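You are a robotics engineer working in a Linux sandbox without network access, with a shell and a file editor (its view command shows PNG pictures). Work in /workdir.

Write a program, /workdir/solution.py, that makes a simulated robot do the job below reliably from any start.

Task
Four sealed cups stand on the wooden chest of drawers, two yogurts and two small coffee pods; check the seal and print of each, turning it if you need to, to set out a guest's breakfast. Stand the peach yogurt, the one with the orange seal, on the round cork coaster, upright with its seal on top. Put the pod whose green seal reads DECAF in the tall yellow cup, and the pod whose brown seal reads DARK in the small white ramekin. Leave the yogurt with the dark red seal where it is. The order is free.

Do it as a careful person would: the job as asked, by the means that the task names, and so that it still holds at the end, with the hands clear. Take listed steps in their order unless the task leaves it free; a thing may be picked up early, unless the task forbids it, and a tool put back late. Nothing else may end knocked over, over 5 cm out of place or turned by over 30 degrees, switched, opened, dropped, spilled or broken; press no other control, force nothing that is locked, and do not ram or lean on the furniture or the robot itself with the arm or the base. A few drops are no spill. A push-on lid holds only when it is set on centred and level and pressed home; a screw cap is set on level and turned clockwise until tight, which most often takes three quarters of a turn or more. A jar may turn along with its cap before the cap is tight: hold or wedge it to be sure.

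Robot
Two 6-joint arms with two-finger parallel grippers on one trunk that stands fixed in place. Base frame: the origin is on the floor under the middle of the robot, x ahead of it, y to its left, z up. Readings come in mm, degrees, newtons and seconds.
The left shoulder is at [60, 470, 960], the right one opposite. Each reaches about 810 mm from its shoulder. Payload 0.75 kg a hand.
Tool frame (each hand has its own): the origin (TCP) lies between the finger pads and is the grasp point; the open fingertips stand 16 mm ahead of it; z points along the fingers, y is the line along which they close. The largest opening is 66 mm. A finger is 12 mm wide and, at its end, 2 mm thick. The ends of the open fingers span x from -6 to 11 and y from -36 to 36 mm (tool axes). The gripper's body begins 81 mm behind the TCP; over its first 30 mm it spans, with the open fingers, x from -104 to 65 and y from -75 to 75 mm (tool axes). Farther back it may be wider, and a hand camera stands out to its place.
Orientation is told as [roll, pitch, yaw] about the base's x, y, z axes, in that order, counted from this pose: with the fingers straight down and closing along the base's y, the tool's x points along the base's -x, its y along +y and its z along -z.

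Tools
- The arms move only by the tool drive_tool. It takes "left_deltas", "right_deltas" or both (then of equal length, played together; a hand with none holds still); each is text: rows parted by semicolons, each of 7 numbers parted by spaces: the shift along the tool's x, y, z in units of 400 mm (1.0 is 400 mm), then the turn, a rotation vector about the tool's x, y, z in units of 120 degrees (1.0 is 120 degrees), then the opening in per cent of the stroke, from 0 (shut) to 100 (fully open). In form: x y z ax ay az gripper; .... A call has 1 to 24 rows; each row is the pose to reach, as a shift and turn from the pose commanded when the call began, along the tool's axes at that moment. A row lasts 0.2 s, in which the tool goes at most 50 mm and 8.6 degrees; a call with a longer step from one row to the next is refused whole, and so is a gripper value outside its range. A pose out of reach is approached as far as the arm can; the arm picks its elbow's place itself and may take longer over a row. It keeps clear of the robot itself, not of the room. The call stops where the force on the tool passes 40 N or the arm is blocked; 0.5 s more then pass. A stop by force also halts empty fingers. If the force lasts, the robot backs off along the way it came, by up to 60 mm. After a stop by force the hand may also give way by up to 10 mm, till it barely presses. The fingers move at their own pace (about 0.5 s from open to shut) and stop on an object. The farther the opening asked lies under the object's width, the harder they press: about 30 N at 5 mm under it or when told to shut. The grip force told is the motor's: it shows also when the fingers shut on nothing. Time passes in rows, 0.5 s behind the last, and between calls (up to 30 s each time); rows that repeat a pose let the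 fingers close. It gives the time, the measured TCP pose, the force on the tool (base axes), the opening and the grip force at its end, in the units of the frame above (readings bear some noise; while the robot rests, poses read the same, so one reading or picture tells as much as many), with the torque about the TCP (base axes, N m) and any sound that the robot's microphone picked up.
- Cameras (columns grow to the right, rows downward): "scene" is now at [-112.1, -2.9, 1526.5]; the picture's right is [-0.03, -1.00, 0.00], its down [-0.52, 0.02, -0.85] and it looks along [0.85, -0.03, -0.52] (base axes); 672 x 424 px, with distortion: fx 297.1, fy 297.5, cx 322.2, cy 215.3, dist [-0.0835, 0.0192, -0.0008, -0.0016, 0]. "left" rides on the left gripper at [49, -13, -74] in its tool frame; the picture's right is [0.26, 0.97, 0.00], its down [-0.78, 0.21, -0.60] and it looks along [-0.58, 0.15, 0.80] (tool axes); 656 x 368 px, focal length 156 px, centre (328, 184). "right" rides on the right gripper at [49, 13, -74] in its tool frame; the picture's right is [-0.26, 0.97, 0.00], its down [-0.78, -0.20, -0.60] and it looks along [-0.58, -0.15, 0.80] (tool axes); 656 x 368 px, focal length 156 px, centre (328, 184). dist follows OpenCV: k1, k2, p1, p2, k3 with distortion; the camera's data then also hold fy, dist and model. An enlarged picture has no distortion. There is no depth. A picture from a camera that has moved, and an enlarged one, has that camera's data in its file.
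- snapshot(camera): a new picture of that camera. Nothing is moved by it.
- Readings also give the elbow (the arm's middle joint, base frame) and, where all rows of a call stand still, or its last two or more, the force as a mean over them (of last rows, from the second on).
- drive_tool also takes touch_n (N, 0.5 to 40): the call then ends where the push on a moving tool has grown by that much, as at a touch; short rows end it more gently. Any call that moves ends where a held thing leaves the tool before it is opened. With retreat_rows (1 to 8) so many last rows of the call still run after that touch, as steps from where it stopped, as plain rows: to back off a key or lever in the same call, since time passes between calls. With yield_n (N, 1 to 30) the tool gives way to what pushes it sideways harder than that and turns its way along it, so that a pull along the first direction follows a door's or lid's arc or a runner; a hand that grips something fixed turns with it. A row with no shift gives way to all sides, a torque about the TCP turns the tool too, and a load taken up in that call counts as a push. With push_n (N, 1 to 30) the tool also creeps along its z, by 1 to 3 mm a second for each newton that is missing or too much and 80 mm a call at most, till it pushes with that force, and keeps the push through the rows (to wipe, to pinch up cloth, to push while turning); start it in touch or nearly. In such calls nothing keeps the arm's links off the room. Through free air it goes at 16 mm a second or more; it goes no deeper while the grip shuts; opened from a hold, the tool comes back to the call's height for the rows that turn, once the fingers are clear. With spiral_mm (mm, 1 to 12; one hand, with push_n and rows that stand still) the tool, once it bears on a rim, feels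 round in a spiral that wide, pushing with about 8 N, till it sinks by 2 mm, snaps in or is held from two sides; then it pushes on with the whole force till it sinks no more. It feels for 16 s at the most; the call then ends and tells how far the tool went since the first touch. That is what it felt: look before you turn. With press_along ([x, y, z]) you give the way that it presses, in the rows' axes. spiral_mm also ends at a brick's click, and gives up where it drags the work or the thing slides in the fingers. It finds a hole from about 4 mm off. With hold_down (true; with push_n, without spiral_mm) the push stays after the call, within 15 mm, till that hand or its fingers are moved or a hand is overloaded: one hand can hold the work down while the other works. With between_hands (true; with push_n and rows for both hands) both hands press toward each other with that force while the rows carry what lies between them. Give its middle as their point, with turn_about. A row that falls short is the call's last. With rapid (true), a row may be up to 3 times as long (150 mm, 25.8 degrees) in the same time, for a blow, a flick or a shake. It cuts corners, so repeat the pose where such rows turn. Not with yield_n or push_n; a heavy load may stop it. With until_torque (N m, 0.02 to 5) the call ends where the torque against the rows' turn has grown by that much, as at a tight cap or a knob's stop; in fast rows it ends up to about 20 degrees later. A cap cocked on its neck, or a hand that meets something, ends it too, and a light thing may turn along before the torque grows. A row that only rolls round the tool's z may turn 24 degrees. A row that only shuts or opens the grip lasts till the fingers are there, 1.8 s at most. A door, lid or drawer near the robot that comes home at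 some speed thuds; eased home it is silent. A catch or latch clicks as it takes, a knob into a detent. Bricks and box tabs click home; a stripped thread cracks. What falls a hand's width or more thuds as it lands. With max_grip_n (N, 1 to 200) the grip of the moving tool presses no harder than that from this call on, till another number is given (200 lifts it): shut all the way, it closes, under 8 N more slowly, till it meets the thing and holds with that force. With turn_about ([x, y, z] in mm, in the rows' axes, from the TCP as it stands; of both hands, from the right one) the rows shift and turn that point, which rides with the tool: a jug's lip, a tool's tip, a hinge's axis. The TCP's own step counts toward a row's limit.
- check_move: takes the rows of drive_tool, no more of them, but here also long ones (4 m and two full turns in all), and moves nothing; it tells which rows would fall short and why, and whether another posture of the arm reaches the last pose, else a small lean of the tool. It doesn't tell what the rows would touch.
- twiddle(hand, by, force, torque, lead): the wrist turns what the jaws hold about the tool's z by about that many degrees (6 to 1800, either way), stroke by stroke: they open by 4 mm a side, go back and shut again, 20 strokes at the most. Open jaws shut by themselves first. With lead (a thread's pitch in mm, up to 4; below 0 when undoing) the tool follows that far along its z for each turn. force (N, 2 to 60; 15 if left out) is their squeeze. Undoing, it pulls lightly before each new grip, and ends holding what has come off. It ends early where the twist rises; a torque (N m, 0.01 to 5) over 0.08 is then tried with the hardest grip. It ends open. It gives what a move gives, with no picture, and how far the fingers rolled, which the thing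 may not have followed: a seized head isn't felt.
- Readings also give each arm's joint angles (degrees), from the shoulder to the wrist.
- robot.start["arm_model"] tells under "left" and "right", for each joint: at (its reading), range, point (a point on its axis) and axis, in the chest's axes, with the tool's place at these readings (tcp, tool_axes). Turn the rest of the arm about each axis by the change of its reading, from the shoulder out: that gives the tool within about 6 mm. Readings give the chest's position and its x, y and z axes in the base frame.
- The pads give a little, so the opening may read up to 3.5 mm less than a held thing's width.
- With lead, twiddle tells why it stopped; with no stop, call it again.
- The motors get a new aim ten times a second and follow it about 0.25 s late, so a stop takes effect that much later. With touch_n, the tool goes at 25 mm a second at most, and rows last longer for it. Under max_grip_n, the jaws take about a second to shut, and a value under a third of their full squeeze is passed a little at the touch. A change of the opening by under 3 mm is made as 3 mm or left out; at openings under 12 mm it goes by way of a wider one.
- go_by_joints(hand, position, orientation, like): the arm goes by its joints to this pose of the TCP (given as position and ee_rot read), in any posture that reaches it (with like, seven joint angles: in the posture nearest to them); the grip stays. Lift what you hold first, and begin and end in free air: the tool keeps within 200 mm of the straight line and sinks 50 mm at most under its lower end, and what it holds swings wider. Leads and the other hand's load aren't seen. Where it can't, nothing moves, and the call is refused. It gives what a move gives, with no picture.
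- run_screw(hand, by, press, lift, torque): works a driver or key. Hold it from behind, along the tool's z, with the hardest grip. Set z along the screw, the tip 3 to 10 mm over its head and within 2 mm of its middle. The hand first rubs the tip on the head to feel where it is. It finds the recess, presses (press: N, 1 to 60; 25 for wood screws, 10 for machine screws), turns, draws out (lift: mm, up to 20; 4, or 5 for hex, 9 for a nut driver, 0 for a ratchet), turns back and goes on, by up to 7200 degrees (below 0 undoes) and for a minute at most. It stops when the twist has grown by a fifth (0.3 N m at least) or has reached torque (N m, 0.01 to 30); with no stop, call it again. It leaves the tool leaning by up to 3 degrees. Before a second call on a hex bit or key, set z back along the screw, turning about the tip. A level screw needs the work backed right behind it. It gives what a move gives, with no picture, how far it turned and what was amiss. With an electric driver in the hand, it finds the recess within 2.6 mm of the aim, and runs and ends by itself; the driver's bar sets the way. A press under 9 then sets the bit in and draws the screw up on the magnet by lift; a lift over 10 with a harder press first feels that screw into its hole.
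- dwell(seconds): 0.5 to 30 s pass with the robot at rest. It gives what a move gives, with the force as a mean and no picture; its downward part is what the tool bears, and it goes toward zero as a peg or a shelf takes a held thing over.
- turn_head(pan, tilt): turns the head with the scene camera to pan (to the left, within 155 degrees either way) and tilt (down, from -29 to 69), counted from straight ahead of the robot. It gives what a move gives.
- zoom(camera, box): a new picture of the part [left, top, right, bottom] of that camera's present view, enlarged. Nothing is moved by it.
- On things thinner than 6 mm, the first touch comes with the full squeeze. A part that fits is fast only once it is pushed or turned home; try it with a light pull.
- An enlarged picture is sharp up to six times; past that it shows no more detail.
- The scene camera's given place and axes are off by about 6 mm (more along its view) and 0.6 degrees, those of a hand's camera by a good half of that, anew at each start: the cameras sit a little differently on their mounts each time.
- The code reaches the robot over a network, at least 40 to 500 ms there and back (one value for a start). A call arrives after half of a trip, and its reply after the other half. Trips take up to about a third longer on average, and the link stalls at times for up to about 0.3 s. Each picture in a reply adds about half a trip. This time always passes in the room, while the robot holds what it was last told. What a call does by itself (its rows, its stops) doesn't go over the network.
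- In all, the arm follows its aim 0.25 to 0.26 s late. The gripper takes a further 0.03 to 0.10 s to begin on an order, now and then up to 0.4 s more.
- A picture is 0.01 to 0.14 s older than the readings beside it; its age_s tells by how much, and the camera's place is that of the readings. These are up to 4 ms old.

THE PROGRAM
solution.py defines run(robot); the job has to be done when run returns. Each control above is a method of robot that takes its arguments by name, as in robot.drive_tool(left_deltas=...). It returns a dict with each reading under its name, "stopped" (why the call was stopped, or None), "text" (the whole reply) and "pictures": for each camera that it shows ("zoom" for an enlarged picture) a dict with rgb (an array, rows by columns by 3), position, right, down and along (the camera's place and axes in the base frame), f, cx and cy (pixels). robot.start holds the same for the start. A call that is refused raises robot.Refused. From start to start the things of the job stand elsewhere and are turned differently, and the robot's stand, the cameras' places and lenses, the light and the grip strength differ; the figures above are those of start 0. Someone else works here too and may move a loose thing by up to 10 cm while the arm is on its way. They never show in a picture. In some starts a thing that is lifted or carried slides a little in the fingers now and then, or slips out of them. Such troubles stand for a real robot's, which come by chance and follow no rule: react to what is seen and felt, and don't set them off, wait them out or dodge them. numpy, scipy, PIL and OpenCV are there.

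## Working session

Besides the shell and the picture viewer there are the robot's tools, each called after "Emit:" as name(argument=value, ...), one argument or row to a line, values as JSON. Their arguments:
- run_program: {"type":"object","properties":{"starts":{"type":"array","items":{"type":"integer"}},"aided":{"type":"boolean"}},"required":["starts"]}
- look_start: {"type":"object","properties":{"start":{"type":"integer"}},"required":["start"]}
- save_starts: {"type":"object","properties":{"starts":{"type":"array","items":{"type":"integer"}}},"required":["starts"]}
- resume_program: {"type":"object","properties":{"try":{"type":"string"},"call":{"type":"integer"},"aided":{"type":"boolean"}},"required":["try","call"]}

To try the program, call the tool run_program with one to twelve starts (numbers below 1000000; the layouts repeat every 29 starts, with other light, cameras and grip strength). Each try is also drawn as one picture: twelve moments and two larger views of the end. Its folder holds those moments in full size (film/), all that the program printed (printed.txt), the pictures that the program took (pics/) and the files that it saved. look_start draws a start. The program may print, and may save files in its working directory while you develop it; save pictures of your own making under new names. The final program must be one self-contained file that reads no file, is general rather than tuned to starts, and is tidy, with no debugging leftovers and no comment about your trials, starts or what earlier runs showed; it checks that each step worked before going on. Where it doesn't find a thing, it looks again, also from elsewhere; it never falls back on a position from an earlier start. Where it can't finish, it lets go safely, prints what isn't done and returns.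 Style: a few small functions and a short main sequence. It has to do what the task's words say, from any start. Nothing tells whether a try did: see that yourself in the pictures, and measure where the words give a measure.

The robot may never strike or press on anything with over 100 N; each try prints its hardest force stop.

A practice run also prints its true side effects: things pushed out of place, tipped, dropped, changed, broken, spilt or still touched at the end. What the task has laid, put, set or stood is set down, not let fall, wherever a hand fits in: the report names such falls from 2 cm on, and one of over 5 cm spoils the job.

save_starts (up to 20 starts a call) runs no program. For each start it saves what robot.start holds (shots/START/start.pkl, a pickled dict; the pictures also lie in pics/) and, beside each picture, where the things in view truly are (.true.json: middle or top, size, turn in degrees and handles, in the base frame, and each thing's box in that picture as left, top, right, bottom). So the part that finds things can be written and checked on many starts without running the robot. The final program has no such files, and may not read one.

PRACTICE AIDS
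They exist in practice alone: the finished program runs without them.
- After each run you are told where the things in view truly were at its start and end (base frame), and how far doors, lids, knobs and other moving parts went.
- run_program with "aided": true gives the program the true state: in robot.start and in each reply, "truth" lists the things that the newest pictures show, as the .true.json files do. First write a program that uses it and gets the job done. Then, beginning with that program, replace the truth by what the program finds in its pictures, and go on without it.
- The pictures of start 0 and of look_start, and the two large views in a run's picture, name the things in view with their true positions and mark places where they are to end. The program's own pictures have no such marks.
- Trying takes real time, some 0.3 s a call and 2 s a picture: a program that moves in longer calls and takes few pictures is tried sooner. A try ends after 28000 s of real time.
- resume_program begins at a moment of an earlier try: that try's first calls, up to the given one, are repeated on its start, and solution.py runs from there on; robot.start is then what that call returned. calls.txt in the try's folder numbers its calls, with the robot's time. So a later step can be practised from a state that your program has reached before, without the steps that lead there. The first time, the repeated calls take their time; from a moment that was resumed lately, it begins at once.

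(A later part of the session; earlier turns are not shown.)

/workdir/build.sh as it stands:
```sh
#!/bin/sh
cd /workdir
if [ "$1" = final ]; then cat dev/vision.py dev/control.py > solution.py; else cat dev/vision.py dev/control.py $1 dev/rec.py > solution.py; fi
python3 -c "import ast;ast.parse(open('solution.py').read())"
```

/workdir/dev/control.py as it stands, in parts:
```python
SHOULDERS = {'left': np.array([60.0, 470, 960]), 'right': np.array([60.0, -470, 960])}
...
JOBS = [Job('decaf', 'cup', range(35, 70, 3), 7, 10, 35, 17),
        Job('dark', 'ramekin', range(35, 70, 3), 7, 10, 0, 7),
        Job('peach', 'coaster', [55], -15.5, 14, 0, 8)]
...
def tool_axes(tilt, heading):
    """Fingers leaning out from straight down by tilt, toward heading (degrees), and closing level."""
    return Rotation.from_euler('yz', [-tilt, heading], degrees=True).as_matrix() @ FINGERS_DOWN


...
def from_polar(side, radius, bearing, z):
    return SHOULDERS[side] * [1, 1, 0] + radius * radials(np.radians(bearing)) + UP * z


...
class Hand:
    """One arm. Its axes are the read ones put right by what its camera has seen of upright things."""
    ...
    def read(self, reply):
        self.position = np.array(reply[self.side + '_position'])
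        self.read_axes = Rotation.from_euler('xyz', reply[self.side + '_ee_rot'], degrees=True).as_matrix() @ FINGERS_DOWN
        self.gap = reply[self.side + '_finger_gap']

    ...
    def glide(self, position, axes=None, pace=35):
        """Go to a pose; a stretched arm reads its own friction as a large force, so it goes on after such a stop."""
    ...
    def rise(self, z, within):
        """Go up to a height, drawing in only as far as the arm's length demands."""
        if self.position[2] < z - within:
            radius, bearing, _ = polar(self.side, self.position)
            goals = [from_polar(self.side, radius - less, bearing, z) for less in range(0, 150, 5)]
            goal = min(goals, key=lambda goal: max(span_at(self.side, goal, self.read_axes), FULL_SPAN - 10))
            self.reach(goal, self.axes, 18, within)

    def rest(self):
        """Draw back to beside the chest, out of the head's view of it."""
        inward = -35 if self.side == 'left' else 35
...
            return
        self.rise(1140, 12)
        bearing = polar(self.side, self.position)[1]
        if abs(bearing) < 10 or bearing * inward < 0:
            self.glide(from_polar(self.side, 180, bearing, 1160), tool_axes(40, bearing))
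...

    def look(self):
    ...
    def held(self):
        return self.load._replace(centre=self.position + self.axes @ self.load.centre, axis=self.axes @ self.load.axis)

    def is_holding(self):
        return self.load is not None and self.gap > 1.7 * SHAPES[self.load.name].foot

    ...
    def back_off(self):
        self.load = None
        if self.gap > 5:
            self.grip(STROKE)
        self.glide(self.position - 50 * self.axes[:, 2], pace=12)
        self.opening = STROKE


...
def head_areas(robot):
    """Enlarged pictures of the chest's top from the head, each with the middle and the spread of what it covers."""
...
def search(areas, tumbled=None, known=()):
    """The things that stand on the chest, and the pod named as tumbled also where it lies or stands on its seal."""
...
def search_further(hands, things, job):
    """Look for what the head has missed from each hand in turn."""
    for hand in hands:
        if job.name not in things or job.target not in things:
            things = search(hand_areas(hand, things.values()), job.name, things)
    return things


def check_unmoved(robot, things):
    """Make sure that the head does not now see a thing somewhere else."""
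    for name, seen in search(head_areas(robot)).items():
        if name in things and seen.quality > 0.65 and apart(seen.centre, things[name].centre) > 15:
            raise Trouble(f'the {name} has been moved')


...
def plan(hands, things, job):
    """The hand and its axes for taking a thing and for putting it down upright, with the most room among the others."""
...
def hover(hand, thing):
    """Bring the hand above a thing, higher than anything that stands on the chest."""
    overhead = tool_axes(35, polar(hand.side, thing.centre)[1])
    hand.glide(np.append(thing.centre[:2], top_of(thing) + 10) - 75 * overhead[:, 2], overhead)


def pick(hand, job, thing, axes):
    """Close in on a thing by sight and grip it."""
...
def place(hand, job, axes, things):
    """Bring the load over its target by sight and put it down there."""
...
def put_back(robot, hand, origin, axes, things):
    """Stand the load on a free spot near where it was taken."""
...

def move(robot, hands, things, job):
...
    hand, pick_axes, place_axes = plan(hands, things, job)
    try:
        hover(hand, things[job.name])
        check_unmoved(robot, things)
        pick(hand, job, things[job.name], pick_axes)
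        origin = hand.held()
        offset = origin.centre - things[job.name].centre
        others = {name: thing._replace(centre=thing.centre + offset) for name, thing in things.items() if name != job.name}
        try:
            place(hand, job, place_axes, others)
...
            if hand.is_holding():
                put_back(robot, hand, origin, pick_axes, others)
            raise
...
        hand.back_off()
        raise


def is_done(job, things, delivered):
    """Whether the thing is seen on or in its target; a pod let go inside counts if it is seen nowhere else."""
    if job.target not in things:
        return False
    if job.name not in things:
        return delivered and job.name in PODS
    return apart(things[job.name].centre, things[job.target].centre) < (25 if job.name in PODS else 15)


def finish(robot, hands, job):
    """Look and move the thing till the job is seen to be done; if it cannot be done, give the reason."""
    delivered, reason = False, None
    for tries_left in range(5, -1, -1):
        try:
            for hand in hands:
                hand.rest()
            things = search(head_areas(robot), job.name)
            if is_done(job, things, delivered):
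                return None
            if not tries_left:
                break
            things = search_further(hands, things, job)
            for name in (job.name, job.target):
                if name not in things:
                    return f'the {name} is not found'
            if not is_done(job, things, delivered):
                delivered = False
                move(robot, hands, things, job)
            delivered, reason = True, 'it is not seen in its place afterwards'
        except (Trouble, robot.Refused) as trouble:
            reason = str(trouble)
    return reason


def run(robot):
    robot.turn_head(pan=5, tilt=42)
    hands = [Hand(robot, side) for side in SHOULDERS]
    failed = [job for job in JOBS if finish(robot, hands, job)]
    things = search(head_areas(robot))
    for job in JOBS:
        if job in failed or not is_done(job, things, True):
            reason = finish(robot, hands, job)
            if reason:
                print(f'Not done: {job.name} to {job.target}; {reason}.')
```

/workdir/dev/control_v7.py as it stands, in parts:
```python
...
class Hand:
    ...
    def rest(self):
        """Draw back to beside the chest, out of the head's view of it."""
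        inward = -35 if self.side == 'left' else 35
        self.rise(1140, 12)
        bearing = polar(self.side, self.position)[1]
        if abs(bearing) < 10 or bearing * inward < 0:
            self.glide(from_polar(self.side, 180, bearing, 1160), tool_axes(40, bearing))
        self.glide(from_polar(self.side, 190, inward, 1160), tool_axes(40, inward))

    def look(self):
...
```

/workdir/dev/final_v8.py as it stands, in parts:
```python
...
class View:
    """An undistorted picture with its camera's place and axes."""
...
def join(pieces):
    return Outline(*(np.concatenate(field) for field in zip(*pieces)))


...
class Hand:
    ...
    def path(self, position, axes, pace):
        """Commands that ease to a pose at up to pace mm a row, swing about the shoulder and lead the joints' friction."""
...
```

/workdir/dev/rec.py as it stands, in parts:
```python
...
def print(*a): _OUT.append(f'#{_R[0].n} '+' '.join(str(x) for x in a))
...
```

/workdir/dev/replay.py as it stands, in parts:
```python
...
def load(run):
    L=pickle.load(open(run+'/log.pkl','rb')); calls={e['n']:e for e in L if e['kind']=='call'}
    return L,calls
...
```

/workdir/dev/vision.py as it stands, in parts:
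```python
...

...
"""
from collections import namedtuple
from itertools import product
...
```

Emit:
run_program(
  starts=[1071,1072],
  aided=true,
)

```text
start 1071: the program ran to its end; ended at 356 s after 159 calls; force stops 0; side effects: none; picture: runs/019_start1071/film.png
truly, at the start (base frame, mm): peach yogurt cup middle [360.0, 80.0, 1033.0], turned 90.0 degrees; cork coaster middle [373.0, 180.0, 1004.0], turned 90.0 degrees; decaf coffee pod middle [338.0, 322.0, 1021.0], turned -3.0 degrees; yellow child cup middle [510.0, 62.0, 1043.0], turned -18.0 degrees; dark coffee pod middle [356.0, -145.0, 1021.0], turned -166.0 degrees; ramekin middle [363.0, -36.0, 1021.0], turned -143.0 degrees; orange napkin middle [528.0, 229.0, 1001.0], its own corners [[389.0, 370.0, 1001.0], [386.0, 100.0, 1001.0], [659.0, 92.0, 1001.0], [662.0, 363.0, 1001.0]], 100% lying open; pantry right door middle [305.0, 766.0, 1044.0], turned to 0.0 degrees (shut 0.0, open 100.0); cherry yogurt cup middle [500.0, -100.0, 1033.0], turned 90.0 degrees
truly, at the end (base frame, mm): peach yogurt cup middle [380.0, 179.0, 1039.0], turned 92.0 degrees; cork coaster middle [388.0, 168.0, 1004.0], turned 88.0 degrees; yellow child cup middle [511.0, 62.0, 1043.0], turned -19.0 degrees; dark coffee pod middle [364.0, -40.0, 1026.0], turned -147.0 degrees; ramekin middle [363.0, -36.0, 1021.0], turned -143.0 degrees; orange napkin middle [528.0, 229.0, 1001.0], its own corners [[389.0, 370.0, 1001.0], [386.0, 100.0, 1001.0], [659.0, 92.0, 1001.0], [662.0, 363.0, 1001.0]], 100% lying open; cherry yogurt cup middle [500.0, -100.0, 1033.0], turned 90.0 degrees; blue napkin middle [528.0, -111.0, 1000.0], its own corners [[389.0, 31.0, 1001.0], [386.0, -240.0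, 1001.0], [659.0, -248.0, 1002.0], [662.0, 23.0, 1002.0]], 100% lying open; pantry right door middle [305.0, 766.0, 1044.0], turned to 0.0 degrees (shut 0.0, open 100.0)
truly, parts that move: pantry right door turns from 0 (shut) to 100 (open) degrees: 0 at the start, 0 to 0 on the way, 0 at the end; linen chest top drawer slides from 0 (shut) to 280 (open) mm: 0 at the start, 0 to 0 on the way, 0 at the end; linen chest second drawer slides from 0 (shut) to 280 (open) mm: -0 at the start, -0 to -0 on the way, -0 at the end
#20 NOTE drop decaf 0.46
#24 NOTE drive_tool   ['heard: thud']
#25 TROUBLE place the decaf is not between the fingers
#78 NOTE drop dark 0.23
#83 TROUBLE place the dark is not between the fingers
#133 NOTE drop peach 0.28

start 1072: the program ran to its end; ended at 280 s after 167 calls; force stops 0; side effects: none; picture: runs/019_start1072/film.png
truly, at the start (base frame, mm): peach yogurt cup middle [360.0, 80.0, 1033.0], turned 90.0 degrees; cork coaster middle [358.0, 202.0, 1003.0], turned -99.0 degrees; decaf coffee pod middle [341.0, 304.0, 1021.0], turned -49.0 degrees; yellow child cup middle [563.0, 69.0, 1043.0], turned 54.0 degrees; dark coffee pod middle [353.0, -187.0, 1021.0], turned 101.0 degrees; ramekin middle [378.0, -39.0, 1021.0], turned 34.0 degrees; orange napkin middle [528.0, 229.0, 1001.0], its own corners [[389.0, 370.0, 1001.0], [386.0, 100.0, 1001.0], [659.0, 92.0, 1001.0], [662.0, 363.0, 1001.0]], 100% lying open; pantry right door middle [305.0, 766.0, 1044.0], turned to 0.0 degrees (shut 0.0, open 100.0); cherry yogurt cup middle [500.0, -100.0, 1033.0], turned 90.0 degrees
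truly, at the end (base frame, mm): peach yogurt cup middle [353.0, 202.0, 1039.0], turned 92.0 degrees; cork coaster middle [358.0, 199.0, 1003.0], turned -100.0 degrees; yellow child cup middle [563.0, 71.0, 1043.0], turned 53.0 degrees; dark coffee pod middle [382.0, -40.0, 1027.0], turned 114.0 degrees; ramekin middle [378.0, -40.0, 1021.0], turned 35.0 degrees; orange napkin middle [528.0, 229.0, 1001.0], its own corners [[389.0, 370.0, 1001.0], [386.0, 100.0, 1001.0], [659.0, 92.0, 1001.0], [662.0, 363.0, 1001.0]], 100% lying open; cherry yogurt cup middle [500.0, -100.0, 1033.0], turned 90.0 degrees; blue napkin middle [528.0, -111.0, 1000.0], its own corners [[389.0, 31.0, 1001.0], [386.0, -240.0, 1001.0], [659.0, -248.0, 1002.0], [662.0, 23.0, 1002.0]], 100% lying open; pantry right door middle [305.0, 766.0, 1044.0], turned to 0.0 degrees (shut 0.0, open 100.0)
truly, parts that move: pantry right door turns from 0 (shut) to 100 (open) degrees: 0 at the start, 0 to 0 on the way, 0 at the end; linen chest top drawer slides from 0 (shut) to 280 (open) mm: 0 at the start, 0 to 0 on the way, 0 at the end; linen chest second drawer slides from 0 (shut) to 280 (open) mm: -0 at the start, -0 to -0 on the way, -0 at the end
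#21 NOTE drop decaf 0.13
#23 NOTE drive_tool   ["left hand out of reach, approached as far as the arm can: row 4 (row 4: the arm can't take that pose from this posture; short by 6.0 mm 
#23 TROUBLE glide the left arm was stopped: out of reach
#32 NOTE put back
#87 NOTE drop dark 0.31
#92 TROUBLE place the dark is not between the fingers
#143 NOTE drop peach 0.44
```

```bash
cd /workdir && python3 - <<'E'
p='dev/control.py'; s=open(p).read()
def rep(a,b):
    global s
    assert s.count(a)==1,a
    s=s.replace(a,b)
rep("""        inward = -35 if self.side == 'left' else 35
        self.rise(1140, 12)
""","""        inward = -35 if self.side == 'left' else 35
        goal = from_polar(self.side, 190, inward, 1160)
        if np.linalg.norm(goal - self.position) < 25:
            return
        self.rise(1140, 12)
""")
rep("""        self.glide(from_polar(self.side, 190, inward, 1160), tool_axes(40, inward))
""","""        self.glide(goal, tool_axes(40, inward))
""")
i=s.index("def move(robot"); j=s.index("def is_done(")
s=s[:i]+'''def move(robot, hands, things, job):
    """Take a thing to its target; if that fails on the way, set it down again and back off."""
    hand, pick_axes, place_axes = plan(hands, things, job)
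    try:
        hover(hand, things[job.name])
        check_unmoved(robot, things)
        pick(hand, job, things[job.name], pick_axes)
        origin = hand.held()
        offset = origin.centre - things[job.name].centre
        others = {name: thing._replace(centre=thing.centre + offset) for name, thing in things.items() if name != job.name}
        try:
            place(hand, job, place_axes, others)
        except (Trouble, robot.Refused):
            if hand.is_holding():
                put_back(robot, hand, origin, pick_axes, others)
            raise
    except (Trouble, robot.Refused):
        hand.back_off()
        raise


'''+s[j:]
i=s.index("def finish(robot")
s=s[:i]+'''def finish(robot, hands, job):
    """Look and move the thing till the job is seen to be done; if it cannot be done, give the reason."""
    delivered, reason = False, None
    for tries_left in range(5, -1, -1):
        try:
            for hand in hands:
                hand.rest()
            things = search(head_areas(robot), job.name)
            if is_done(job, things, delivered):
                return None
            if not tries_left:
                break
            things = search_further(hands, things, job)
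            for name in (job.name, job.target):
                if name not in things:
                    return f'the {name} is not found'
            if not is_done(job, things, delivered):
                delivered = False
                move(robot, hands, things, job)
            delivered, reason = True, 'it is not seen in its place afterwards'
        except (Trouble, robot.Refused) as trouble:
            reason = str(trouble)
    return reason


def run(robot):
    robot.turn_head(pan=5, tilt=42)
    hands = [Hand(robot, side) for side in SHOULDERS]
    failed = [job for job in JOBS if finish(robot, hands, job)]
    things = search(head_areas(robot))
    for job in JOBS:
        if job in failed or not is_done(job, things, True):
            reason = finish(robot, hands, job)
            if reason:
                print(f'Not done: {job.name} to {job.target}; {reason}.')
'''
open(p,'w').write(s)
p='dev/vision.py'; s=open(p).read()
if not s.startswith('"""'):
    s='''"""Set out a breakfast: decaf pod into the cup, dark pod into the ramekin, peach yogurt onto the coaster.

Things are told apart by their shapes and seal colours, and placed by fitting their outlines to the pictures:
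roughly from the head, then closely from the hand that takes them. Lengths are in mm.
"""
'''+s
open(p,'w').write(s)
E
./build.sh final && cp solution.py dev/final_v8.py && cp dev/control.py dev/control_v8.py && (python3 -m pyflakes solution.py 2>&1 | head); python3 - <<'E'
import re,ast
s=open('/workdir/solution.py').read()
t=ast.parse(s)
names=[n.name for n in ast.walk(t) if isinstance(n,(ast.FunctionDef,ast.ClassDef))]+[x.id for n in t.body if isinstance(n,ast.Assign) for tg in n.targets for x in ast.walk(tg) if isinstance(x,ast.Name)]
print('unused:',[n for n in names if len(re.findall(r'\b'+n+r'\b',s))<2])
print('lines',s.count('\n'),'longest',max(map(len,s.split('\n'))))
print([l for l in s.split('\n') if re.search(r'print\(|open\(|truth|pickle',l)])
E
sed -n '318,345p' solution.py
```

```text
python3.13: No module named pyflakes
unused: ['run']
lines 818 longest 131
["                print(f'Not done: {job.name} to {job.target}; {reason}.')"]
    view = View(picture, nominal, axes)
    pieces = [piece(np.linspace(a, b, n), unit(b - a), np.array(out), DARK) for edges in both_fingers(FINGER_EDGES, gap)
              for (a, b), n, out in zip(edges, (20, 8, 24), ([1, 0, 0], [0, 0, 1], [-1, 0, 0]))]
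    fingers = join(pieces)
    shifts = grid([12, 12, 12], 1.5)
    guess = shifts[(edge_match(view, fingers, shifts, 1.5) - 2e-4 * (shifts ** 2).sum(1)).argmax()]
    shift, quality = fit(view, lambda s: (fingers._replace(points=fingers.points + s), np.eye(3)), guess, [5, 5, 5])
    return nominal - shift, quality


SHOULDERS = {'left': np.array([60.0, 470, 960]), 'right': np.array([60.0, -470, 960])}
FINGERS_DOWN = np.diag([-1.0, 1.0, -1.0])
UPPER_ARM, FOREARM, WRIST_BACK = 306, 300, 200
STRETCHED, FULL_SPAN, LEAST_BEND = 530, 595, 10
STROKE = 66
PAD = np.array([2.0, 0, 8])
HAND_POINTS = np.concatenate([*both_fingers(np.linspace([5, 3, 16], [24, 29, -60], 7), STROKE),
                              grid([25, 75, 15], 12.5) + [0, 0, -96], grid([15, 30, 15], 15) + [50, 0, -92],
                              grid([35, 35, 70], 35) + [0, 0, -190]])

AREAS, AREA_SPREAD = [np.array([490, y, TOP]) for y in (-240, 40, 320)], np.array([190, 170, 0])
TUMBLED = [unit(np.array([0.01, 0, -1])), *unit(radials(np.arange(12) * np.pi / 6) + 0.12 * UP)]
FLOOR, CLEARANCE = 5.5, 27
SWINGS = range(-40, 41, 10)

# How a thing is moved: the hand's possible tilts, the grip's height over the thing's centre and its force,
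# how far short of the target the hand first stops to see it, and how high the hand stays over the target's rim.
Job = namedtuple('Job', 'name target tilts grip_height force short over_rim')
```

Emit:
run_program(
  starts=[2023,2024,2025,2026,2027,2028],
)

```text
start 2023: the program ran to its end; ended at 225 s after 104 calls; force stops 0; side effects: none; picture: runs/020_start2023/film.png
truly, at the start (base frame, mm): peach yogurt cup middle [360.0, 80.0, 1033.0], turned 90.0 degrees; cork coaster middle [373.0, 180.0, 1004.0], turned 90.0 degrees; decaf coffee pod middle [349.0, 308.0, 1021.0], turned 4.0 degrees; yellow child cup middle [513.0, 87.0, 1043.0], turned -32.0 degrees; dark coffee pod middle [358.0, -158.0, 1021.0], turned 91.0 degrees; ramekin middle [370.0, -60.0, 1021.0], turned -74.0 degrees; orange napkin middle [528.0, 229.0, 1001.0], its own corners [[389.0, 371.0, 1001.0], [386.0, 100.0, 1001.0], [659.0, 92.0, 1001.0], [662.0, 363.0, 1001.0]], 100% lying open; pantry right door middle [305.0, 766.0, 1044.0], turned to 0.0 degrees (shut 0.0, open 100.0); cherry yogurt cup middle [500.0, -100.0, 1033.0], turned 90.0 degrees
truly, at the end (base frame, mm): peach yogurt cup middle [373.0, 180.0, 1039.0], turned 91.0 degrees; cork coaster middle [372.0, 180.0, 1004.0], turned 90.0 degrees; yellow child cup middle [513.0, 88.0, 1043.0], turned -29.0 degrees; dark coffee pod middle [373.0, -62.0, 1026.0], turned 98.0 degrees; ramekin middle [370.0, -60.0, 1021.0], turned -74.0 degrees; orange napkin middle [528.0, 229.0, 1001.0], its own corners [[389.0, 371.0, 1001.0], [386.0, 100.0, 1001.0], [659.0, 92.0, 1001.0], [662.0, 363.0, 1001.0]], 100% lying open; cherry yogurt cup middle [500.0, -100.0, 1033.0], turned 90.0 degrees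; blue napkin middle [528.0, -111.0, 1000.0], its own corners [[389.0, 31.0, 1001.0], [386.0, -240.0, 1001.0], [659.0, -248.0, 1002.0], [662.0, 23.0, 1002.0]], 100% lying open; pantry right door middle [305.0, 766.0, 1044.0], turned to 0.0 degrees (shut 0.0, open 100.0)
truly, parts that move: pantry right door turns from 0 (shut) to 100 (open) degrees: 0 at the start, 0 to 0 on the way, 0 at the end; linen chest top drawer slides from 0 (shut) to 280 (open) mm: 0 at the start, 0 to 0 on the way, 0 at the end; linen chest second drawer slides from 0 (shut) to 280 (open) mm: -0 at the start, -0 to -0 on the way, -0 at the end

start 2024: the program ran to its end; ended at 238 s after 109 calls; force stops 0; side effects: none; picture: runs/020_start2024/film.png
truly, at the start (base frame, mm): peach yogurt cup middle [379.0, 52.0, 1033.0], turned 170.0 degrees; cork coaster middle [355.0, 161.0, 1003.0], turned -177.0 degrees; decaf coffee pod middle [340.0, 270.0, 1021.0], turned -142.0 degrees; yellow child cup middle [546.0, -5.0, 1043.0], turned 19.0 degrees; dark coffee pod middle [353.0, -206.0, 1021.0], turned 63.0 degrees; ramekin middle [370.0, -70.0, 1021.0], turned 90.0 degrees; orange napkin middle [528.0, 179.0, 1001.0], its own corners [[389.0, 321.0, 1001.0], [386.0, 50.0, 1000.0], [659.0, 42.0, 1001.0], [662.0, 313.0, 1001.0]], 100% lying open; pantry right door middle [305.0, 716.0, 1044.0], turned to 0.0 degrees (shut 0.0, open 100.0); cherry yogurt cup middle [500.0, -150.0, 1033.0], turned 90.0 degrees; blue napkin middle [528.0, -161.0, 1000.0], its own corners [[389.0, -19.0, 1001.0], [386.0, -290.0, 1001.0], [659.0, -298.0, 1002.0], [662.0, -27.0, 1002.0]], 100% lying open
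truly, at the end (base frame, mm): peach yogurt cup middle [353.0, 160.0, 1039.0], turned 148.0 degrees; cork coaster middle [355.0, 161.0, 1003.0], turned -177.0 degrees; yellow child cup middle [544.0, -7.0, 1043.0], turned 21.0 degrees; dark coffee pod middle [372.0, -67.0, 1026.0], turned 75.0 degrees; ramekin middle [370.0, -70.0, 1021.0], turned 90.0 degrees; pantry right door middle [305.0, 716.0, 1044.0], turned to 0.0 degrees (shut 0.0, open 100.0); cherry yogurt cup middle [500.0, -150.0, 1033.0], turned 90.0 degrees; orange napkin middle [528.0, 179.0, 1001.0], its own corners [[389.0, 320.0, 1001.0], [386.0, 50.0, 1001.0], [659.0, 42.0, 1001.0], [662.0, 313.0, 1001.0]], 100% lying open; blue napkin middle [528.0, -161.0, 1000.0], its own corners [[389.0, -19.0, 1001.0], [386.0, -290.0, 1001.0], [659.0, -298.0, 1002.0], [662.0, -27.0, 1002.0]], 100% lying open
truly, parts that move: pantry right door turns from 0 (shut) to 100 (open) degrees: 0 at the start, 0 to 0 on the way, 0 at the end; linen chest top drawer slides from 0 (shut) to 280 (open) mm: 0 at the start, 0 to 0 on the way, 0 at the end; linen chest second drawer slides from 0 (shut) to 280 (open) mm: -0 at the start, -0 to -0 on the way, -0 at the end

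start 2025: the program ran to its end; ended at 194 s after 108 calls; force stops 0; side effects: none; picture: runs/020_start2025/film.png
truly, at the start (base frame, mm): peach yogurt cup middle [360.0, 80.0, 1033.0], turned 90.0 degrees; cork coaster middle [373.0, 180.0, 1004.0], turned 90.0 degrees; decaf coffee pod middle [347.0, 379.0, 1021.0], turned 132.0 degrees; yellow child cup middle [598.0, 55.0, 1043.0], turned 115.0 degrees; dark coffee pod middle [360.0, -110.0, 1021.0], turned 90.0 degrees; ramekin middle [370.0, -20.0, 1021.0], turned 90.0 degrees; orange napkin middle [528.0, 229.0, 1001.0], its own corners [[389.0, 370.0, 1001.0], [386.0, 100.0, 1001.0], [659.0, 92.0, 1001.0], [662.0, 363.0, 1001.0]], 100% lying open; pantry right door middle [305.0, 766.0, 1044.0], turned to 0.0 degrees (shut 0.0, open 100.0); cherry yogurt cup middle [500.0, -100.0, 1033.0], turned 90.0 degrees
truly, at the end (base frame, mm): peach yogurt cup middle [372.0, 182.0, 1039.0], turned 91.0 degrees; cork coaster middle [373.0, 180.0, 1004.0], turned 90.0 degrees; yellow child cup middle [599.0, 54.0, 1043.0], turned 115.0 degrees; dark coffee pod middle [371.0, -20.0, 1026.0], turned 95.0 degrees; ramekin middle [370.0, -20.0, 1021.0], turned 90.0 degrees; orange napkin middle [528.0, 229.0, 1001.0], its own corners [[389.0, 371.0, 1001.0], [386.0, 100.0, 1001.0], [659.0, 92.0, 1001.0], [662.0, 363.0, 1001.0]], 100% lying open; cherry yogurt cup middle [500.0, -100.0, 1033.0], turned 90.0 degrees; pantry right door middle [305.0, 766.0, 1044.0], turned to 0.0 degrees (shut 0.0, open 100.0); blue napkin middle [528.0, -111.0, 1000.0], its own corners [[389.0, 31.0, 1001.0], [386.0, -240.0, 1001.0], [659.0, -248.0, 1002.0], [662.0, 23.0, 1002.0]], 100% lying open
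truly, parts that move: pantry right door turns from 0 (shut) to 100 (open) degrees: 0 at the start, 0 to 0 on the way, 0 at the end; linen chest top drawer slides from 0 (shut) to 280 (open) mm: 0 at the start, 0 to 0 on the way, 0 at the end; linen chest second drawer slides from 0 (shut) to 280 (open) mm: -0 at the start, -0 to -0 on the way, -0 at the end

start 2026: the program ran to its end; ended at 197 s after 108 calls; force stops 0; side effects: none; picture: runs/020_start2026/film.png
truly, at the start (base frame, mm): peach yogurt cup middle [360.0, 80.0, 1033.0], turned 90.0 degrees; cork coaster middle [373.0, 180.0, 1004.0], turned 90.0 degrees; decaf coffee pod middle [343.0, 336.0, 1021.0], turned -117.0 degrees; yellow child cup middle [588.0, 26.0, 1043.0], turned -76.0 degrees; dark coffee pod middle [353.0, -116.0, 1021.0], turned -54.0 degrees; ramekin middle [370.0, -20.0, 1021.0], turned 90.0 degrees; orange napkin middle [528.0, 229.0, 1001.0], its own corners [[389.0, 371.0, 1001.0], [386.0, 100.0, 1001.0], [659.0, 92.0, 1001.0], [662.0, 363.0, 1001.0]], 100% lying open; pantry right door middle [305.0, 766.0, 1044.0], turned to 0.0 degrees (shut 0.0, open 100.0); cherry yogurt cup middle [500.0, -100.0, 1033.0], turned 90.0 degrees
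truly, at the end (base frame, mm): peach yogurt cup middle [371.0, 180.0, 1039.0], turned 90.0 degrees; cork coaster middle [373.0, 180.0, 1004.0], turned 90.0 degrees; yellow child cup middle [590.0, 23.0, 1043.0], turned -74.0 degrees; dark coffee pod middle [374.0, -19.0, 1026.0], turned -50.0 degrees; ramekin middle [371.0, -21.0, 1021.0], turned 90.0 degrees; orange napkin middle [528.0, 229.0, 1001.0], its own corners [[389.0, 370.0, 1001.0], [386.0, 100.0, 1001.0], [659.0, 92.0, 1001.0], [662.0, 363.0, 1001.0]], 100% lying open; cherry yogurt cup middle [500.0, -100.0, 1033.0], turned 90.0 degrees; pantry right door middle [305.0, 766.0, 1044.0], turned to 0.0 degrees (shut 0.0, open 100.0); blue napkin middle [528.0, -111.0, 1000.0], its own corners [[389.0, 31.0, 1001.0], [386.0, -240.0, 1001.0], [659.0, -248.0, 1002.0], [662.0, 23.0, 1002.0]], 100% lying open
truly, parts that move: pantry right door turns from 0 (shut) to 100 (open) degrees: 0 at the start, 0 to 0 on the way, 0 at the end; linen chest top drawer slides from 0 (shut) to 280 (open) mm: 0 at the start, 0 to 0 on the way, 0 at the end; linen chest second drawer slides from 0 (shut) to 280 (open) mm: -0 at the start, -0 to -0 on the way, -0 at the end

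start 2027: the program ran to its end; ended at 276 s after 133 calls; force stops 0; side effects: none; picture: runs/020_start2027/film.png
truly, at the start (base frame, mm): peach yogurt cup middle [410.0, 78.0, 1033.0], turned 89.0 degrees; cork coaster middle [373.0, 180.0, 1004.0], turned 90.0 degrees; decaf coffee pod middle [347.0, 299.0, 1021.0], turned -82.0 degrees; yellow child cup middle [583.0, 43.0, 1043.0], turned -50.0 degrees; dark coffee pod middle [340.0, -185.0, 1021.0], turned 57.0 degrees; ramekin middle [388.0, -56.0, 1021.0], turned -5.0 degrees; orange napkin middle [528.0, 229.0, 1001.0], its own corners [[389.0, 371.0, 1001.0], [386.0, 100.0, 1001.0], [659.0, 92.0, 1001.0], [662.0, 363.0, 1001.0]], 100% lying open; pantry right door middle [305.0, 766.0, 1044.0], turned to 0.0 degrees (shut 0.0, open 100.0); cherry yogurt cup middle [500.0, -100.0, 1033.0], turned 90.0 degrees
truly, at the end (base frame, mm): peach yogurt cup middle [375.0, 176.0, 1039.0], turned 94.0 degrees; cork coaster middle [374.0, 178.0, 1004.0], turned 93.0 degrees; yellow child cup middle [583.0, 40.0, 1043.0], turned -47.0 degrees; dark coffee pod middle [390.0, -53.0, 1027.0], turned 64.0 degrees; ramekin middle [388.0, -56.0, 1021.0], turned -5.0 degrees; orange napkin middle [528.0, 229.0, 1001.0], its own corners [[389.0, 370.0, 1001.0], [386.0, 100.0, 1001.0], [659.0, 92.0, 1001.0], [662.0, 363.0, 1001.0]], 100% lying open; cherry yogurt cup middle [500.0, -100.0, 1033.0], turned 90.0 degrees; pantry right door middle [305.0, 766.0, 1044.0], turned to 0.0 degrees (shut 0.0, open 100.0); blue napkin middle [528.0, -111.0, 1000.0], its own corners [[389.0, 31.0, 1001.0], [386.0, -240.0, 1001.0], [659.0, -248.0, 1002.0], [662.0, 23.0, 1002.0]], 100% lying open
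truly, parts that move: pantry right door turns from 0 (shut) to 100 (open) degrees: 0 at the start, 0 to 0 on the way, 0 at the end; linen chest top drawer slides from 0 (shut) to 280 (open) mm: 0 at the start, 0 to 0 on the way, 0 at the end; linen chest second drawer slides from 0 (shut) to 280 (open) mm: -0 at the start, -0 to -0 on the way, -0 at the end

start 2028: the program ran to its end; ended at 235 s after 107 calls; force stops 0; side effects: none; picture: runs/020_start2028/film.png
truly, at the start (base frame, mm): peach yogurt cup middle [360.0, 80.0, 1033.0], turned 90.0 degrees; cork coaster middle [373.0, 180.0, 1004.0], turned 90.0 degrees; decaf coffee pod middle [338.0, 322.0, 1021.0], turned -3.0 degrees; yellow child cup middle [510.0, 62.0, 1043.0], turned -18.0 degrees; dark coffee pod middle [356.0, -145.0, 1021.0], turned -166.0 degrees; ramekin middle [363.0, -36.0, 1021.0], turned -143.0 degrees; orange napkin middle [528.0, 229.0, 1001.0], its own corners [[389.0, 370.0, 1001.0], [386.0, 100.0, 1001.0], [659.0, 92.0, 1001.0], [662.0, 363.0, 1001.0]], 100% lying open; pantry right door middle [305.0, 766.0, 1044.0], turned to 0.0 degrees (shut 0.0, open 100.0); cherry yogurt cup middle [500.0, -100.0, 1033.0], turned 90.0 degrees
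truly, at the end (base frame, mm): peach yogurt cup middle [372.0, 184.0, 1039.0], turned 91.0 degrees; cork coaster middle [372.0, 180.0, 1004.0], turned 90.0 degrees; yellow child cup middle [516.0, 62.0, 1043.0], turned -20.0 degrees; dark coffee pod middle [366.0, -33.0, 1026.0], turned -159.0 degrees; ramekin middle [363.0, -36.0, 1021.0], turned -143.0 degrees; orange napkin middle [528.0, 229.0, 1001.0], its own corners [[389.0, 370.0, 1001.0], [386.0, 100.0, 1001.0], [659.0, 92.0, 1001.0], [662.0, 363.0, 1001.0]], 100% lying open; cherry yogurt cup middle [500.0, -100.0, 1033.0], turned 90.0 degrees; pantry right door middle [305.0, 766.0, 1044.0], turned to 0.0 degrees (shut 0.0, open 100.0); blue napkin middle [528.0, -111.0, 1000.0], its own corners [[389.0, 31.0, 1001.0], [386.0, -240.0, 1001.0], [659.0, -248.0, 1002.0], [662.0, 23.0, 1002.0]], 100% lying open
truly, parts that move: pantry right door turns from 0 (shut) to 100 (open) degrees: 0 at the start, 0 to 0 on the way, 0 at the end; linen chest top drawer slides from 0 (shut) to 280 (open) mm: 0 at the start, 0 to 0 on the way, 0 at the end; linen chest second drawer slides from 0 (shut) to 280 (open) mm: -0 at the start, -0 to -0 on the way, -0 at the end
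```

```bash
cd /workdir && cat runs/020*/printed.txt; cut -c1-110 runs/020_start2027/calls.txt | awk '{print substr($0,1,70)}' | grep -v -E "zoom" | paste - - | column -t -s$'\t' | cut -c1-150 | head -60
```

```text
bash: column: command not found
```

View /workdir/runs/020_start2027/film.png

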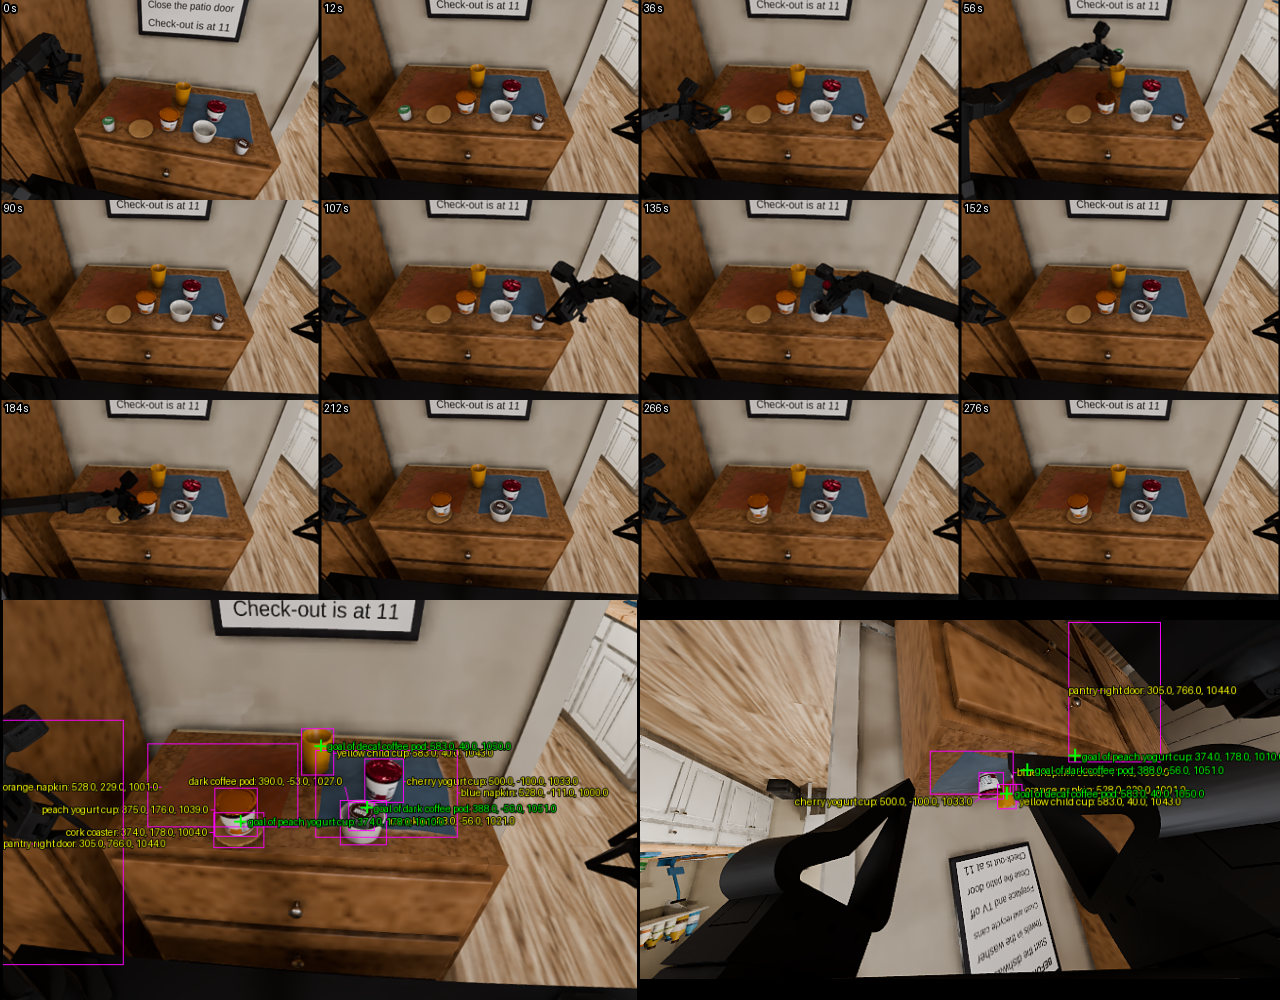

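```bash
cd /workdir && tail -62 runs/020_start2027/calls.txt | cut -c1-60 | grep -v zoom | paste - - | cut -c1-130; cat > dev/resurvey.py <<'E'
import sys,glob,os,json; sys.path.insert(0,'/workdir'); sys.path.insert(0,'/workdir/dev')
import importlib.util,cv2,numpy as np
spec=importlib.util.spec_from_file_location('s','/workdir/dev/final_v8.py'); S=importlib.util.module_from_spec(spec); spec.loader.exec_module(S)
def pic(f):
    j=json.load(open(f[:-4]+'.json')); j=j.get('camera',j) if isinstance(j.get('camera'),dict) else j
    p={k:(np.array(v,float) if isinstance(v,list) else v) for k,v in j.items()}; p['rgb']=cv2.imread(f)[...,::-1].copy(); return p
def surveys(d,last):
    z=sorted(glob.glob(d+'/pics/*_zoom.png'),key=lambda f:int(os.path.basename(f).split('_')[0]))
    for i in range(len(z)-3*last,len(z),3):
        yield z[i+1],S.search([(S.View(pic(f)),m,S.AREA_SPREAD) for f,m in zip(z[i:i+3],S.AREAS)])
if __name__=='__main__':
  for d in sorted(sum([glob.glob(a) for a in sys.argv[2:]],[])):
    for f,T in surveys(d,int(sys.argv[1])):
        print(d[-4:],os.path.basename(f),' '.join(f"{n[:4]}({t.centre[0]:.0f},{t.centre[1]:.0f}){t.quality:.2f}" for n,t in T.items() if n in('peach','coaster','dark','ramekin','decaf')))
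E
python3 dev/resurvey.py 6 runs/020_start2027
```

```text
72 163.8 s snapshot	76 171.1 s snapshot
77 174.1 s drive_tool	78 174.3 s snapshot
79 176.9 s drive_tool	80 178.8 s drive_tool
81 179.1 s snapshot	82 181.3 s drive_tool
83 183.6 s drive_tool	84 185.4 s drive_tool
85 187.8 s drive_tool	86 188.1 s snapshot
87 190.3 s drive_tool	88 190.6 s snapshot
89 192.7 s drive_tool	90 195.1 s drive_tool
91 197.6 s drive_tool	92 200.2 s drive_tool
93 202.8 s drive_tool	94 206.1 s drive_tool
95 208.9 s drive_tool	96 211.7 s drive_tool
97 212.0 s snapshot	101 222.2 s drive_tool
102 222.5 s snapshot	106 230.5 s snapshot
107 233.2 s drive_tool	108 233.5 s snapshot
109 236.0 s drive_tool	110 237.8 s drive_tool
111 238.1 s snapshot	112 240.6 s drive_tool
113 242.3 s drive_tool	114 244.2 s drive_tool
115 245.9 s drive_tool	116 247.7 s drive_tool
117 248.1 s snapshot	118 250.4 s drive_tool
119 250.8 s snapshot	120 253.1 s drive_tool
121 255.3 s drive_tool	122 257.5 s drive_tool
123 260.7 s drive_tool	124 263.3 s drive_tool
125 266.2 s drive_tool	126 266.5 s snapshot
130 274.0 s snapshot	
2027 086_zoom.png dark(386,-47)0.80 peac(399,82)0.93 rame(378,-50)0.92 coas(361,182)0.98
2027 092_zoom.png dark(386,-47)0.80 peac(399,82)0.85 rame(378,-50)0.92 coas(361,182)0.98
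2027 121_zoom.png dark(386,-47)0.82 peac(379,171)0.89 rame(378,-50)0.92 coas(363,179)0.87
2027 126_zoom.png dark(386,-47)0.81 peac(379,171)0.83 rame(378,-50)0.91 coas(362,179)0.90
2027 153_zoom.png dark(386,-47)0.82 peac(370,180)0.84 rame(378,-50)0.95 coas(362,180)0.91
2027 157_zoom.png dark(386,-47)0.81 peac(370,180)0.85 rame(378,-50)0.91 coas(362,180)0.88
```

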